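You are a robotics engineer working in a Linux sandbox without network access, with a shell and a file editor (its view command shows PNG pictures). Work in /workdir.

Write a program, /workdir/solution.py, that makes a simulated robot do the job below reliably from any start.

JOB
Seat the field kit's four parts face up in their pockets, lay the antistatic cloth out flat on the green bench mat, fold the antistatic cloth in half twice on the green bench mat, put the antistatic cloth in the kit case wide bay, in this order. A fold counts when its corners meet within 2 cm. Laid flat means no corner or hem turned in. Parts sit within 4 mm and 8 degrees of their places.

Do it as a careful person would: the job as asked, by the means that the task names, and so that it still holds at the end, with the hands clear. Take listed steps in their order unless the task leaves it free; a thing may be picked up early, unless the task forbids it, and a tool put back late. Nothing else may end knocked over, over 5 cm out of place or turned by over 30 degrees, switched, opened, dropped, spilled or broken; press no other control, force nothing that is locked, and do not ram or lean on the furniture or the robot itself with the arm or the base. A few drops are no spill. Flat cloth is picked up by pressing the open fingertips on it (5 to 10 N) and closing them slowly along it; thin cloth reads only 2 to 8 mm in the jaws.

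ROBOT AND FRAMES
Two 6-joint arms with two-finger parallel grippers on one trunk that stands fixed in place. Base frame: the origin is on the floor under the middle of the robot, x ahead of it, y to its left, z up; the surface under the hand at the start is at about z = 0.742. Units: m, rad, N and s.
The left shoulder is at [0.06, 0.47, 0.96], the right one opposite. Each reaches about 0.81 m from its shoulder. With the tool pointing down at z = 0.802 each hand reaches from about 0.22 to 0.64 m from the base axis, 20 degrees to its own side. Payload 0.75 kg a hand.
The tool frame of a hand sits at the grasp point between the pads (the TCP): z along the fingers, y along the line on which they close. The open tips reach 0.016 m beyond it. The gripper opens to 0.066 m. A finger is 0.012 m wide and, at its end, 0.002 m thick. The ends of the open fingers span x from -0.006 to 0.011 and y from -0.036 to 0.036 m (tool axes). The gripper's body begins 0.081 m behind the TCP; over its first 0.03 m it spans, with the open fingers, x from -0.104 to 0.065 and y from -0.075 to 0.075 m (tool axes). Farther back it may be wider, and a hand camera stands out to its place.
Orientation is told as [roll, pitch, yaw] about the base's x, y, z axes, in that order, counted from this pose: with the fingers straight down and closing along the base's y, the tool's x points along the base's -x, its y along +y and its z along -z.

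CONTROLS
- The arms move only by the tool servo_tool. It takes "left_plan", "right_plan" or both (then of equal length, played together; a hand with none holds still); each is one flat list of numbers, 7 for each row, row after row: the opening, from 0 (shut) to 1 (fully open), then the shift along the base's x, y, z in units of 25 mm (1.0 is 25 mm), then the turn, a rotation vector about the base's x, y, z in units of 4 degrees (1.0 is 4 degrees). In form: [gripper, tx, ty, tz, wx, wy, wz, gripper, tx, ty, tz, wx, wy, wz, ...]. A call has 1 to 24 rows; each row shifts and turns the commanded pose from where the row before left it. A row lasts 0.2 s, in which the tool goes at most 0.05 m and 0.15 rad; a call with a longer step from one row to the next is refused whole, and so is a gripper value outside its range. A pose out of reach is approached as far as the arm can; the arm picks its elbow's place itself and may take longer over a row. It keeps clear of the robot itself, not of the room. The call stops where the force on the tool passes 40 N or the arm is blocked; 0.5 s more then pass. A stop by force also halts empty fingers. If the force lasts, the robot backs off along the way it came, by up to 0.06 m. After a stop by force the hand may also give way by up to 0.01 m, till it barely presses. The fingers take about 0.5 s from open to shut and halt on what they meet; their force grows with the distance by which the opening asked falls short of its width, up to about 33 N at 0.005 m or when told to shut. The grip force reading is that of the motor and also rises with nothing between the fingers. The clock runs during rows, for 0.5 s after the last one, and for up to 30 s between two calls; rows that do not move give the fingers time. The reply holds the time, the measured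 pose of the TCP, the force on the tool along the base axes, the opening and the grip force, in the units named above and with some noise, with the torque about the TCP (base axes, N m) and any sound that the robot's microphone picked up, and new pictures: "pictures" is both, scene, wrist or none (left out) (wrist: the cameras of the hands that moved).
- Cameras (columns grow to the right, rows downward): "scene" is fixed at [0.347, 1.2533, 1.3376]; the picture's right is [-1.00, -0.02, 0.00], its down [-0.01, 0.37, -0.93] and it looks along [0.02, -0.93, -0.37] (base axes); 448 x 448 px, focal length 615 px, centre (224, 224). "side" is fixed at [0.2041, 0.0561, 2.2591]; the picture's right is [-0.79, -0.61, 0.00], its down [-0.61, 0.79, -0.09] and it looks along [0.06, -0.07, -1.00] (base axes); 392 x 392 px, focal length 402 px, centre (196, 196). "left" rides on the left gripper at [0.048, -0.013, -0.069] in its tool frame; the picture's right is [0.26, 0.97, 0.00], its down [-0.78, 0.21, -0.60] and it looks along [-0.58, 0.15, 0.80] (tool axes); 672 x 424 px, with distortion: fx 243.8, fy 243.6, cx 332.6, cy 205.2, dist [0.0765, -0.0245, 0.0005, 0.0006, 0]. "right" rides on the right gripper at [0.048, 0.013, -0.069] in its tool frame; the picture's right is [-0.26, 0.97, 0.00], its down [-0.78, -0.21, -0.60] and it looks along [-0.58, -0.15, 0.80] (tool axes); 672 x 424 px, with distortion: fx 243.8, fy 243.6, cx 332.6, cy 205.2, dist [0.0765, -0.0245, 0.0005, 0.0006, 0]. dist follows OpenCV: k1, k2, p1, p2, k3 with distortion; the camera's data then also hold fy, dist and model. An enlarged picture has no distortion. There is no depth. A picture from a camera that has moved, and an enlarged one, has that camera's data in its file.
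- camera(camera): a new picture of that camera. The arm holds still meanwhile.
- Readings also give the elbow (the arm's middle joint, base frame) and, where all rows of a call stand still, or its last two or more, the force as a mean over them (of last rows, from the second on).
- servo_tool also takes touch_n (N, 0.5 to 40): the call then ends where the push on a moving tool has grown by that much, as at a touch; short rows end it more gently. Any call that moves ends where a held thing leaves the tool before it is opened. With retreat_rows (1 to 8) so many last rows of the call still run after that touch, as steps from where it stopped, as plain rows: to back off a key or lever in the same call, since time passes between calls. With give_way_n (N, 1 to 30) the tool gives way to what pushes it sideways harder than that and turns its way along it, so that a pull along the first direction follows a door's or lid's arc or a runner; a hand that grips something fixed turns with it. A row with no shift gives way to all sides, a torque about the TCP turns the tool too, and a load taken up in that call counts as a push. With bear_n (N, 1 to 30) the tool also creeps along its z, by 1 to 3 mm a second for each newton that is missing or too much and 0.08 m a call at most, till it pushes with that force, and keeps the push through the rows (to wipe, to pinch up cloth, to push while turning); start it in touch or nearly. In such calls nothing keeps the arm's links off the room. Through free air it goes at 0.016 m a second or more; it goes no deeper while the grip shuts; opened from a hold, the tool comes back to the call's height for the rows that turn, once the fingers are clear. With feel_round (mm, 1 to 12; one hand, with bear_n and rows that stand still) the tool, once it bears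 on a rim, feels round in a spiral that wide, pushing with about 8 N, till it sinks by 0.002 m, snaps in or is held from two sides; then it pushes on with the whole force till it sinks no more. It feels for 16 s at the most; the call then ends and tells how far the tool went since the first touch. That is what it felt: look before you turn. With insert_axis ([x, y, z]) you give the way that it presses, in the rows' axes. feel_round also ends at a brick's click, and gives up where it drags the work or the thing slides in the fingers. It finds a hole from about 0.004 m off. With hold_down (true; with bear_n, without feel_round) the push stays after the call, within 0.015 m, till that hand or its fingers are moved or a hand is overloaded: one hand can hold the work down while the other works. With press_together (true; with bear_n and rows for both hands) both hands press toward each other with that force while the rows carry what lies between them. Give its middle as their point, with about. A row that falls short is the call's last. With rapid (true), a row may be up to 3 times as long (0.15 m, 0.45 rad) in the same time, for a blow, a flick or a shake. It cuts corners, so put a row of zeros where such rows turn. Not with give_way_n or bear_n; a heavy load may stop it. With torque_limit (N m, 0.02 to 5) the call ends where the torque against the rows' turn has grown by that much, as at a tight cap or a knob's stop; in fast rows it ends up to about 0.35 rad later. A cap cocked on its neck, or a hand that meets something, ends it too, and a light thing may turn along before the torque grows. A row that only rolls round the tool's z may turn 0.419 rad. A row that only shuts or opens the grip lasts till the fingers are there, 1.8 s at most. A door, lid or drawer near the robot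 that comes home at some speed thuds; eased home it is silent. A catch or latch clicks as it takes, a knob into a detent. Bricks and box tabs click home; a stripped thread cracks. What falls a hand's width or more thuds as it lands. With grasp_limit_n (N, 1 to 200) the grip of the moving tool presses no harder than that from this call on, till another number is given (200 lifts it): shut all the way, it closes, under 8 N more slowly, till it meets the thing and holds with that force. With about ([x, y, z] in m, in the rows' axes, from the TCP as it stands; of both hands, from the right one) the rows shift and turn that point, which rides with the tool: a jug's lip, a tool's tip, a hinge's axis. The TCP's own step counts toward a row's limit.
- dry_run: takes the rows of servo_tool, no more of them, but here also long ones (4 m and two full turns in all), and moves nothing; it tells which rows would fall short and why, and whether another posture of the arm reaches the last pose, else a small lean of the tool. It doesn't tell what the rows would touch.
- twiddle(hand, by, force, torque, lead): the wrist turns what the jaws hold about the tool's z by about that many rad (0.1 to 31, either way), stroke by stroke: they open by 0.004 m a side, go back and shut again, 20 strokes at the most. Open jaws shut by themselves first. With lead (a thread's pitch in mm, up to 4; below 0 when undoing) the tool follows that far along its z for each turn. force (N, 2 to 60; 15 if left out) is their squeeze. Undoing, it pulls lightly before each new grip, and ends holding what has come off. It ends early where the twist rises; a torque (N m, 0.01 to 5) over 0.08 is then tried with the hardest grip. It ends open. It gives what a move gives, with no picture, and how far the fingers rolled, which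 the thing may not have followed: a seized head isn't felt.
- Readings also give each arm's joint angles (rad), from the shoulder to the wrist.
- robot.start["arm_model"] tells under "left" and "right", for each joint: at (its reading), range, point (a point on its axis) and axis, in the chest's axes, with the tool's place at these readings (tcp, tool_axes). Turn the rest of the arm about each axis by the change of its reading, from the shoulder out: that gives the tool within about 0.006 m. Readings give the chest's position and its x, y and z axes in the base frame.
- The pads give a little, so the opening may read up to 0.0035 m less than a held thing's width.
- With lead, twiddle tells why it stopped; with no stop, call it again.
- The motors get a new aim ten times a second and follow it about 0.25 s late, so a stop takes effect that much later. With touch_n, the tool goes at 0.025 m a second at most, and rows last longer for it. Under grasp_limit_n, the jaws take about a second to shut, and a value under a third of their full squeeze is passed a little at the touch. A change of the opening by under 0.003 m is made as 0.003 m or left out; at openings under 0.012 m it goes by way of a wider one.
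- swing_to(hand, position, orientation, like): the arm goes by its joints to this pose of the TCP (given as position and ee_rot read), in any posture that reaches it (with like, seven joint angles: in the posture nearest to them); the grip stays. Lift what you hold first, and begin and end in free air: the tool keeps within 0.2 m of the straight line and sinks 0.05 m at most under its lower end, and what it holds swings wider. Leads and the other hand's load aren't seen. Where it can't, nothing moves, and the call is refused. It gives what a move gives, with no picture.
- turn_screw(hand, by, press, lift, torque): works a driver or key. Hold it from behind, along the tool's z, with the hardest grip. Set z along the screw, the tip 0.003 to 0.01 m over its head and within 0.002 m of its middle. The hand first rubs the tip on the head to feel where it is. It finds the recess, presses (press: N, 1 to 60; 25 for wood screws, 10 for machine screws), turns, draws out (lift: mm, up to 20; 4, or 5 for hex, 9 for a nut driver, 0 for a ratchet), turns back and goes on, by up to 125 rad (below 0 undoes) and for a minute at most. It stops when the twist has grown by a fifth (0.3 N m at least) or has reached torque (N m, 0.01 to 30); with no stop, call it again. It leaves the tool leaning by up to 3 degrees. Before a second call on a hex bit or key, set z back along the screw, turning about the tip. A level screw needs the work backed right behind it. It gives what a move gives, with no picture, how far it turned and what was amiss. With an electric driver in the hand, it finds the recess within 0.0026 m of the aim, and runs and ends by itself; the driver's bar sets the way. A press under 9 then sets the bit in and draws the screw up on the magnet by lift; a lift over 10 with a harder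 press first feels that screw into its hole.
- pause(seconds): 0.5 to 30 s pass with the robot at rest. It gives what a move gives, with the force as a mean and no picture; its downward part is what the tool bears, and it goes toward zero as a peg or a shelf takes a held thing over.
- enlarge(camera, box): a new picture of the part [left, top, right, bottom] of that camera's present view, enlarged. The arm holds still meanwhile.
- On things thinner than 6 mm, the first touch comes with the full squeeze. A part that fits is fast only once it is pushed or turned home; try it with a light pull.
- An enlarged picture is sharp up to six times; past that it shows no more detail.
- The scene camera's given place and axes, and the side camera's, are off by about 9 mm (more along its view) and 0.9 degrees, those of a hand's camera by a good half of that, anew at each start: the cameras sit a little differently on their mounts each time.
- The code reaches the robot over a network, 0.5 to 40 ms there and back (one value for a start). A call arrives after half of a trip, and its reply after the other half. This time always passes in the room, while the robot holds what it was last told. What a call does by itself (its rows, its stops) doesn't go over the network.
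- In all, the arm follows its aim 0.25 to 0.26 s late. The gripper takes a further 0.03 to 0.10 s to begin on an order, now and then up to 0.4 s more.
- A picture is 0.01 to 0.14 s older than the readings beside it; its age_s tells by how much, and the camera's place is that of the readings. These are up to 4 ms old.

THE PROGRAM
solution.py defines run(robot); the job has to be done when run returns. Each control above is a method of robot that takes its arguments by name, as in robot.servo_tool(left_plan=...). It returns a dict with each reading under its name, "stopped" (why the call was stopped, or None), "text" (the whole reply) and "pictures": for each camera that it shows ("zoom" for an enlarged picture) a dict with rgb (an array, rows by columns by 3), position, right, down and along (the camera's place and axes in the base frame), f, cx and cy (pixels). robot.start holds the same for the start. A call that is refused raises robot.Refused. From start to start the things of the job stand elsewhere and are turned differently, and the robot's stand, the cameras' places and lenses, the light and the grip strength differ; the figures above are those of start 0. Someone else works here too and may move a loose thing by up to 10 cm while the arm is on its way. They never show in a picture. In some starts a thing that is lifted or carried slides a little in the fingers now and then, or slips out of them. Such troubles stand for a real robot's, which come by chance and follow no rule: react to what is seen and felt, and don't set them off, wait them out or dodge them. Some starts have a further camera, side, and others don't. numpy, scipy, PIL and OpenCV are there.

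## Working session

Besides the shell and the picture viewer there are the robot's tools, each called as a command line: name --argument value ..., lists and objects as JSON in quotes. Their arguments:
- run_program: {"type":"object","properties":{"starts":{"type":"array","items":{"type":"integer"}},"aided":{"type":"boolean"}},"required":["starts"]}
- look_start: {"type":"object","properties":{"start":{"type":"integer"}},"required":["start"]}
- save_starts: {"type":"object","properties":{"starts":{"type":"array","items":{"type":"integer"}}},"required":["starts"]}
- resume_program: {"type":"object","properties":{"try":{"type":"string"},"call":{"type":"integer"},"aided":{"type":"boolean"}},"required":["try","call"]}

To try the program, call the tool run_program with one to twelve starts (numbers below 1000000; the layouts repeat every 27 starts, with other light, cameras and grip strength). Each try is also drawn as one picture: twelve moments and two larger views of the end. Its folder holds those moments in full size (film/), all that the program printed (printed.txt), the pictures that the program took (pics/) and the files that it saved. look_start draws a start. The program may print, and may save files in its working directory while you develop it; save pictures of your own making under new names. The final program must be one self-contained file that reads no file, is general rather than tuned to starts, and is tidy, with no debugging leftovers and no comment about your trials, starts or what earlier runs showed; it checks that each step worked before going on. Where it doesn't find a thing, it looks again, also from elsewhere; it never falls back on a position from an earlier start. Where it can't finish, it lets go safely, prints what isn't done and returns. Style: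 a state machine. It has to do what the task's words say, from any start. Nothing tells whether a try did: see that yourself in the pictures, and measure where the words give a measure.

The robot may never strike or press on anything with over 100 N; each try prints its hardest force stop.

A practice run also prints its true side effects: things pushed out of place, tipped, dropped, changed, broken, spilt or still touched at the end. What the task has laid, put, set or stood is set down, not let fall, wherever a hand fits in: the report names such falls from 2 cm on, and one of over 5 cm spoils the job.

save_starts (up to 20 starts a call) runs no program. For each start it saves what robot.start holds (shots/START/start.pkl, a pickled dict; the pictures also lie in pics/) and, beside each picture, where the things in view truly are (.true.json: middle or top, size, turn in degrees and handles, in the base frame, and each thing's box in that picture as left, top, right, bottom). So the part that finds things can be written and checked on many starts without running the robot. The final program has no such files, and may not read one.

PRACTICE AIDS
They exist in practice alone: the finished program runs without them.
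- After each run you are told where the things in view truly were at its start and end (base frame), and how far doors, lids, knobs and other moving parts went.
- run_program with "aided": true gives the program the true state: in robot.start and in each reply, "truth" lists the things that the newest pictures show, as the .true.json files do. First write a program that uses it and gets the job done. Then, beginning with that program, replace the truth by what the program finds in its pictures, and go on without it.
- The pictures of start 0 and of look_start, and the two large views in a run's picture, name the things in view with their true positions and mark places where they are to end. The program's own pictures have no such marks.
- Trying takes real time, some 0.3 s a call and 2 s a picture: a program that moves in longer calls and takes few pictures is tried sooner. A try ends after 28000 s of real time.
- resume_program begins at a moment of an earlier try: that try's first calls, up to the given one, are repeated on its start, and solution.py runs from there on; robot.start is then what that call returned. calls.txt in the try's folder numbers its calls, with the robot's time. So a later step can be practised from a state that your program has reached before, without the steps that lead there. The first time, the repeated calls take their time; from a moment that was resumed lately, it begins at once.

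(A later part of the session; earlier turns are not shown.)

View /workdir/v/a.png

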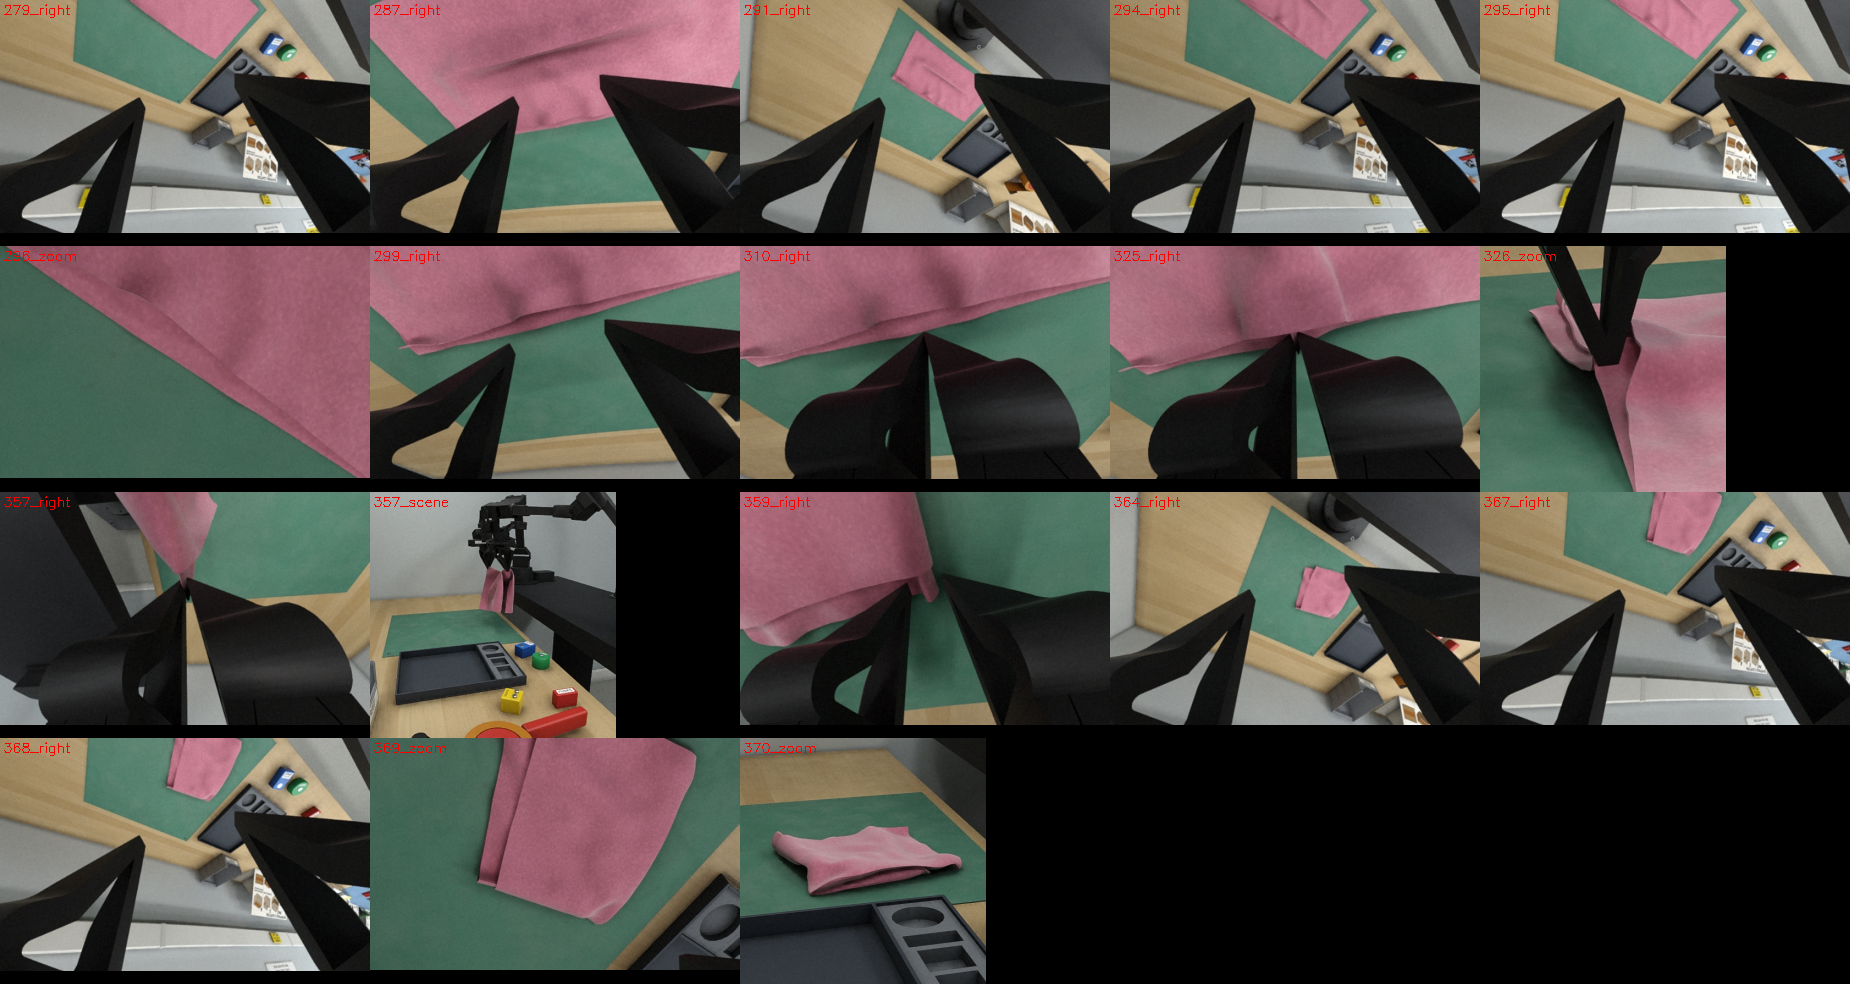

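```bash
cd /workdir && ls && wc -l src/*.py e*.py
```

```text
cal.pkl
cal1.py
cal2.py
cat_im.py
col.py
dev.py
e1.py
e10m.py
e11m.py
e2.py
e3.py
e4.py
e4m.py
e5.py
e5m.py
e6.py
e6m.py
e7m.py
e8.py
e8m.py
e9.py
e9m.py
fing.py
geo.py
hys.py
lib0.py
mkres.py
mm.py
mont.py
pics
pm.py
res.py
runs
shots
solution.py
src
start0
t.py
tab.py
v
  111 src/10_geometry.py
  161 src/20_camera.py
  149 src/30_rig.py
   89 src/40_survey.py
   23 src/dev_log.py
   25 e1.py
   26 e10m.py
   19 e11m.py
   19 e2.py
   18 e3.py
   23 e4.py
   11 e4m.py
   77 e5.py
   19 e5m.py
  164 e6.py
   11 e6m.py
   32 e7m.py
  121 e8.py
   10 e8m.py
   99 e9.py
   32 e9m.py
 1239 total
```

```bash
cd /workdir && cat src/10_geometry.py src/20_camera.py src/30_rig.py
```

```text
import itertools

import cv2
import numpy as np
from scipy.ndimage import map_coordinates
from scipy.optimize import least_squares
from scipy.spatial.transform import Rotation

UP = np.array([0.0, 0.0, 1.0])
TOOL_DOWN = np.diag([-1.0, 1.0, -1.0])
TIP_LENGTH = 0.016
FULL_OPENING = 0.066


class Trouble(Exception):
    """A step went wrong; the state machine decides how to go on."""


# ---------------------------------------------------------------- geometry

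def unit(v):
    return np.asarray(v, float) / (np.linalg.norm(v) + 1e-12)


def wrap(angle, period=2 * np.pi):
    return (angle + period / 2) % period - period / 2


def heading(v):
    return float(np.arctan2(v[1], v[0]))


def direction(angle):
    return np.array([np.cos(angle), np.sin(angle)])


def at(xy, z):
    return np.array([xy[0], xy[1], z], float)


def turn(vector):
    return cv2.Rodrigues(np.asarray(vector, float).reshape(3, 1))[0]


def turn_vector(matrix):
    return Rotation.from_matrix(matrix).as_rotvec()


def about(axis, angle):
    return turn(np.eye(3)[axis] * angle)


def tool_axes(yaw, tilt=0.0):
    """Fingers down, facing along yaw, leaning forward by tilt."""
    return about(2, yaw) @ about(1, -tilt) @ TOOL_DOWN


class Frame:
    """Place and turn of a thing that lies on the bench."""

    def __init__(self, x, y, yaw):
        self.centre, self.yaw = np.array([x, y], float), float(yaw)
        self.axes = about(2, self.yaw)[:2, :2]

    def to_base(self, points):
        points = np.array(points, float)
        points[..., :2] = points[..., :2] @ self.axes.T + self.centre
        return points

    def to_local(self, points):
        points = np.array(points, float)
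        points[..., :2] = (points[..., :2] - self.centre) @ self.axes
        return points

    def numbers(self):
        return np.r_[self.centre, self.yaw]


class Kinematics:
    """One arm, elbow up. Joints: azimuth, elevation, elbow bend, forearm roll, wrist bend, tool roll."""

    FLANGE = np.array([[0.0, 0.0, 1.0], [0.0, 1.0, 0.0], [-1.0, 0.0, 0.0]])
    LOWEST = np.array([-2.9, 0.18, 0.5, -1.4, 0.12, -2.85])
    HIGHEST = np.array([2.9, 2.6, 2.75, 1.4, 2.1, 2.85])

    def __init__(self, model, chest):
        shoulder, elbow, wrist = np.array(model["point"])[[1, 3, 5]]
        self.shoulder = shoulder + chest
        self.upper = np.linalg.norm(elbow - shoulder)
        self.fore = np.linalg.norm(wrist - elbow)
        self.hand = np.linalg.norm(model["tcp"] - wrist)

    def forward(self, q):
        upper = about(2, q[0]) @ about(1, -q[1])
        fore = upper @ about(1, q[2])
        axes = fore @ about(0, q[3]) @ about(1, q[4]) @ about(0, q[5]) @ self.FLANGE
        return self.shoulder + self.upper * upper[:, 0] + self.fore * fore[:, 0] + self.hand * axes[:, 2], axes

    def inverse(self, position, axes):
        reach = position - self.hand * axes[:, 2] - self.shoulder
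        cosine = (reach @ reach - self.upper ** 2 - self.fore ** 2) / (2 * self.upper * self.fore)
        bend = np.arccos(np.clip(cosine, -1, 1))
        elevation = (np.arctan2(reach[2], np.hypot(*reach[:2]))
                     + np.arctan2(self.fore * np.sin(bend), self.upper + self.fore * np.cos(bend)))
        azimuth = heading(reach)
        m = (about(2, azimuth) @ about(1, bend - elevation)).T @ axes @ self.FLANGE.T
        return np.array([azimuth, elevation, bend, np.arctan2(m[1, 0], -m[2, 0]),
                         np.arccos(np.clip(m[0, 0], -1, 1)), np.arctan2(m[0, 1], m[0, 2])])

    def allows(self, q):
        return bool(np.all(q > self.LOWEST) and np.all(q < self.HIGHEST))


# ---------------------------------------------------------------- pictures

MAT_TINT = np.array([-0.38, -0.14])


class View:
    """A picture with its lens and the place it was taken from."""

    def __init__(self, picture, position, axes):
        self.rgb = np.asarray(picture["rgb"], np.float32)
        self.position, self.axes = position, axes
        self.focal = np.array([picture["f"], picture.get("fy", picture["f"])])
        self.centre = np.array([picture["cx"], picture["cy"]]) - 0.5
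        self.hidden = None
        self.lens = np.array(picture.get("dist", np.zeros(5)), float)

    def _distortion(self, x, y):
        k1, k2, p1, p2, k3 = self.lens
        r2 = np.minimum(x * x + y * y, 3.0)
        return (1 + r2 * (k1 + r2 * (k2 + r2 * k3)),
                2 * p1 * x * y + p2 * (r2 + 2 * x * x), 2 * p2 * x * y + p1 * (r2 + 2 * y * y))

    def pixels(self, points):
        local = (np.asarray(points, float) - self.position) @ self.axes
        depth = np.maximum(local[..., 2], 1e-3)
        x, y = local[..., 0] / depth, local[..., 1] / depth
        scale, dx, dy = self._distortion(x, y)
        return np.stack([x * scale + dx, y * scale + dy], -1) * self.focal + self.centre

    def rays(self, pixels):
        """Lines of sight in the camera's own axes."""
        seen = (np.asarray(pixels, float) - self.centre) / self.focal
        x, y = seen[..., 0], seen[..., 1]
        for _ in range(10):
            scale, dx, dy = self._distortion(x, y)
            x, y = (seen[..., 0] - dx) / scale, (seen[..., 1] - dy) / scale
        return np.stack([x, y, np.ones_like(x)], -1)

    def on_level(self, pixels, z):
        return meet_level(self.position, self.rays(pixels) @ self.axes.T, z)

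    def inside(self, pixels, margin=0):
        rows, columns = self.rgb.shape[:2]
        return np.all((pixels >= margin) & (pixels <= np.array([columns, rows]) - 1 - margin), -1)


def meet_level(origin, rays, z):
    return origin + rays * ((z - origin[2]) / np.minimum(rays[..., 2], -0.05))[..., None]


def sample(image, pixels):
    return map_coordinates(image, [pixels[..., 1], pixels[..., 0]], order=1, mode="nearest")


def smooth(image, sigma):
    return cv2.GaussianBlur(np.asarray(image, np.float32), (0, 0), sigma)


def disc(radius):
    return cv2.getStructuringElement(cv2.MORPH_ELLIPSE, (2 * radius + 1, 2 * radius + 1))


def grow(mask, radius):
    return cv2.dilate(mask.astype(np.uint8), disc(radius)) > 0


def shrink(mask, radius):
    return cv2.erode(mask.astype(np.uint8), disc(radius)) > 0


def blobs(mask, least_area):
    """The connected patches of a mask, largest first."""
    _, labels, stats, _ = cv2.connectedComponentsWithStats(mask.astype(np.uint8))
    order = 1 + np.argsort(-stats[1:, cv2.CC_STAT_AREA])
    return [labels == i for i in order if stats[i, cv2.CC_STAT_AREA] >= least_area]


def outline(mask):
    contours, _ = cv2.findContours(mask.astype(np.uint8), cv2.RETR_EXTERNAL, cv2.CHAIN_APPROX_NONE)
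    return max(contours, key=len)[:, 0].astype(float)


def outward(mask, points):
    down, right = np.gradient(smooth(mask, 2.0))
    normals = -np.stack([sample(right, points), sample(down, points)], -1)
    return normals / (np.linalg.norm(normals, axis=-1, keepdims=True) + 1e-9)


def sharpen(signal, points, normals, span=4.0):
    """Moves edge points along their normals to where the signal is half way through its step."""
    steps = np.arange(-span, span + 0.1, 0.5)
    values = sample(signal, points[:, None] + normals[:, None] * steps[:, None])
    share = np.clip((values - values[:, -1:]) / (values[:, :1] - values[:, -1:] + 1e-6), 0, 1)
    return points + normals * (steps[0] + (share.sum(1) - 0.5) * 0.5)[:, None]


def tints(rgb):
    """Log red and blue over green, and brightness."""
    rgb = smooth(rgb, 0.7) + 3
    return np.log(rgb[..., 0] / rgb[..., 1]), np.log(rgb[..., 2] / rgb[..., 1]), rgb.max(-1)


def mat_mask(rgb):
    red, blue, bright = tints(rgb)
    return (red < -0.17) & (red > -0.75) & (blue > red + 0.03) & (blue < 0.12) & (bright > 55)


def white_balance(pictures):
    """Channel gains that give the mat its usual tint."""
    colours = np.vstack([rgb[shrink(mat_mask(rgb), 4)] for rgb in pictures]) + 3
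    if len(colours) < 2000:
        return np.ones(3, np.float32)
    red, blue = np.exp(MAT_TINT - np.median(np.log(colours[:, [0, 2]] / colours[:, [1]]), 0))
    return np.array([red, 1, blue], np.float32)


def mat_border(view):
    """Pixels where the mat meets the wood, and a second pixel a little outside each."""
    patches = blobs(grow(shrink(mat_mask(view.rgb), 1), 1), 1500)
    if not patches:
        return np.zeros((0, 2)), np.zeros((0, 2))
    points = np.vstack([outline(patch)[::5] for patch in patches])
    normals = outward(np.any(patches, 0), points)
    red, blue, bright = tints(view.rgb)
    beyond = points + 6 * normals
    wood = ((abs(sample(red, beyond) - 0.13) < 0.13) & (abs(sample(blue, beyond) + 0.28) < 0.2)
            & (sample(bright, beyond) > 75) & view.inside(points, 8))
    points, normals = points[wood], normals[wood]
    points = sharpen(smooth(view.rgb[..., 1] - view.rgb[..., 0], 0.7), points + normals, normals, 5.0)
    return points, np.stack([-normals[:, 1], normals[:, 0]], -1)


def distance_to_path(points, path):
    start, step = path[:-1], np.diff(path, axis=0)
    share = np.clip(((points[:, None] - start) * step).sum(-1) / ((step * step).sum(-1) + 1e-12), 0, 1)
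    return np.linalg.norm(points[:, None] - start - share[..., None] * step, axis=-1).min(1)


class Chart:
    """A grid on a level plane: rows run along the base's x, columns along its y."""

    def __init__(self, low, high, z, step):
        self.low, self.z, self.step = np.array(low, float), z, step
        x, y = np.meshgrid(np.arange(low[0], high[0], step), np.arange(low[1], high[1], step), indexing="ij")
        self.points = np.stack([x, y, np.full_like(x, z)], -1)

    def draw(self, view):
        """The view as seen from straight above, and where it shows the plane at all."""
        pixels = view.pixels(self.points).astype(np.float32)
        shown = view.inside(pixels, 1) & ((self.points - view.position) @ view.axes[:, 2] > 0.02)
        if view.hidden is not None:
            shown &= cv2.remap(view.hidden.astype(np.uint8), pixels, None, cv2.INTER_NEAREST) == 0
        return cv2.remap(view.rgb, pixels, None, cv2.INTER_LINEAR), shown

    def places(self, cells):
        return self.low + np.asarray(cells, float)[..., ::-1] * self.step

    def cells(self, places):
        return ((np.asarray(places, float)[..., :2] - self.low) / self.step)[..., ::-1]


# ---------------------------------------------------------------- arms

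class Arm:
    """One arm. Poses are those of the point between the fingertips, corrected by the calibration."""

    TIP = np.array([0.0025, 0.0, TIP_LENGTH])
    SLACK = np.array([0.002, 0.008, 0.005, 0.003, 0.004, 0.002])

    def __init__(self, name, start):
        self.name = name
        self.side = 1 if name == "left" else -1
        self.kin = Kinematics(start["arm_model"][name], np.array(start["chest position"]))
        self.offsets = np.zeros(6)
        self.trail = np.zeros(6)
        self.opening = FULL_OPENING
        self.gains = np.ones(3, np.float32)
        self.fingers = None
        self.read(start)
        position, axes = self.kin.forward(self.joints)
        eye, eye_axes = self.told_eye(start["pictures"][name])
        self.told_mount = (eye - position) @ axes, axes.T @ eye_axes
        self.mount = self.told_mount

    @staticmethod
    def told_eye(picture):
        axes = np.array([picture["right"], picture["down"], picture["along"]]).T
        return np.array(picture["position"]), Rotation.from_matrix(axes).as_matrix()

    def read(self, reply):
        axes = Rotation.from_euler("xyz", reply[self.name + "_ee_rot"]).as_matrix() @ TOOL_DOWN
        self.joints = self.kin.inverse(np.array(reply[self.name + "_position"]), axes)
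        self.gap = reply[self.name + "_finger_gap"]

    def pose(self):
        position, axes = self.kin.forward(self.joints + self.offsets)
        return position + axes @ self.TIP, axes

    def joints_for(self, tip, axes):
        return self.kin.inverse(tip - axes @ self.TIP, axes) - self.offsets

    def reaches(self, tip, axes):
        return self.kin.allows(self.joints_for(tip, axes))

    def bearing(self, point):
        return heading(np.asarray(point)[:2] - self.kin.shoulder[:2])

    def leaning(self, tip, yaw, least=0.0, most=0.8):
        """The most upright pose facing along yaw that reaches the point, or None."""
        for tilt in np.arange(least, most + 0.01, 0.05):
            if self.reaches(tip, tool_axes(yaw, tilt)):
                return tip, tool_axes(yaw, tilt)
        return None

    def joints_at(self, picture):
        eye, eye_axes = self.told_eye(picture)
        axes = eye_axes @ self.told_mount[1].T
        return self.kin.inverse(eye - axes @ self.told_mount[0], axes)

    def eye(self, joints):
        position, axes = self.kin.forward(joints + self.offsets)
        return position + axes @ self.mount[0], axes @ self.mount[1]

    def view(self, picture):
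        view = View(picture, *self.eye(self.joints_at(picture)))
        view.rgb = view.rgb * self.gains
        if self.opening == FULL_OPENING:
            view.hidden = self.fingers
        return view

    def rows(self, poses, opening):
        """Servo rows through the poses; each joint is led by the slack that it trails with."""
        joints = self.joints
        position, axes = self.kin.forward(joints + self.SLACK * self.trail)
        rows = []
        for pose in poses:
            wanted = joints if pose is None else self.joints_for(*pose)
            self.trail = np.clip(self.trail + (wanted - joints) / 0.003, -1, 1)
            joints = wanted
            next_position, next_axes = self.kin.forward(joints + self.SLACK * self.trail)
            shift, spin = next_position - position, turn_vector(next_axes @ axes.T)
            shift *= min(1, 0.049 / (np.linalg.norm(shift) + 1e-9))
            spin *= min(1, 0.148 / (np.linalg.norm(spin) + 1e-9))
            position, axes = position + shift, turn(spin) @ axes
            rows += [opening / FULL_OPENING, *(shift / 0.025), *(spin / np.radians(4))]
        return [float(value) for value in rows]


class Rig:
    """Both arms and the calls that move them."""

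    ROW_TIME = 0.2
    MOST_ROWS = 24

    def __init__(self, robot):
        self.robot = robot
        self.left, self.right = Arm("left", robot.start), Arm("right", robot.start)
        self.arms = self.left, self.right

    def play(self, poses, **options):
        """Plays equally long lists of poses (None: stand still). Returns why it stopped, or None."""
        for first in range(0, len(next(iter(poses.values()))), self.MOST_ROWS):
            plans = {arm.name + "_plan": arm.rows(path[first:first + self.MOST_ROWS], arm.opening)
                     for arm, path in poses.items()}
            reply = self.robot.servo_tool(**plans, **options)
            for arm in self.arms:
                arm.read(reply)
            if reply["stopped"]:
                return reply["stopped"]
        return None

    def move(self, paths, speed=0.18, **options):
        """Moves the given arms together through their waypoints, in straight lines."""
        poses = {arm: [] for arm in paths}
        last = {arm: arm.pose() for arm in paths}
        for goals in zip(*paths.values()):
            steps = {arm: (goal[0] - last[arm][0], turn_vector(goal[1] @ last[arm][1].T))
                     for arm, goal in zip(paths, goals)}
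            count = max(int(np.ceil(max(np.linalg.norm(shift) / (speed * self.ROW_TIME), np.linalg.norm(spin) / 0.12, 1)))
                        for shift, spin in steps.values())
            for (arm, (shift, spin)), goal in zip(steps.items(), goals):
                tip, axes = last[arm]
                poses[arm] += [(tip + shift * s, turn(spin * s) @ axes) for s in np.arange(1, count + 1) / count]
                last[arm] = goal
        return self.play(poses, **options)

    def settle(self, goals, within=0.0015, tries=5):
        """Corrects what friction leaves between the tools and their goals."""
        for _ in range(tries):
            astray = {arm: [goal] for arm, goal in goals.items() if self.miss(arm, goal) > within}
            if not astray or self.move(astray):
                break

    @staticmethod
    def miss(arm, goal):
        tip, axes = arm.pose()
        return max(np.linalg.norm(goal[0] - tip), 0.08 * np.linalg.norm(turn_vector(goal[1] @ axes.T)))

    def grip(self, openings, rows=1, **options):
        for arm, opening in openings.items():
            arm.opening = float(np.clip(opening, 0, FULL_OPENING))
        return self.play({arm: [None] * rows for arm in openings}, **options)

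    def picture(self, arm):
        return self.robot.camera(camera=arm.name)["pictures"][arm.name]

    def look(self, arm):
        return arm.view(self.picture(arm))
```

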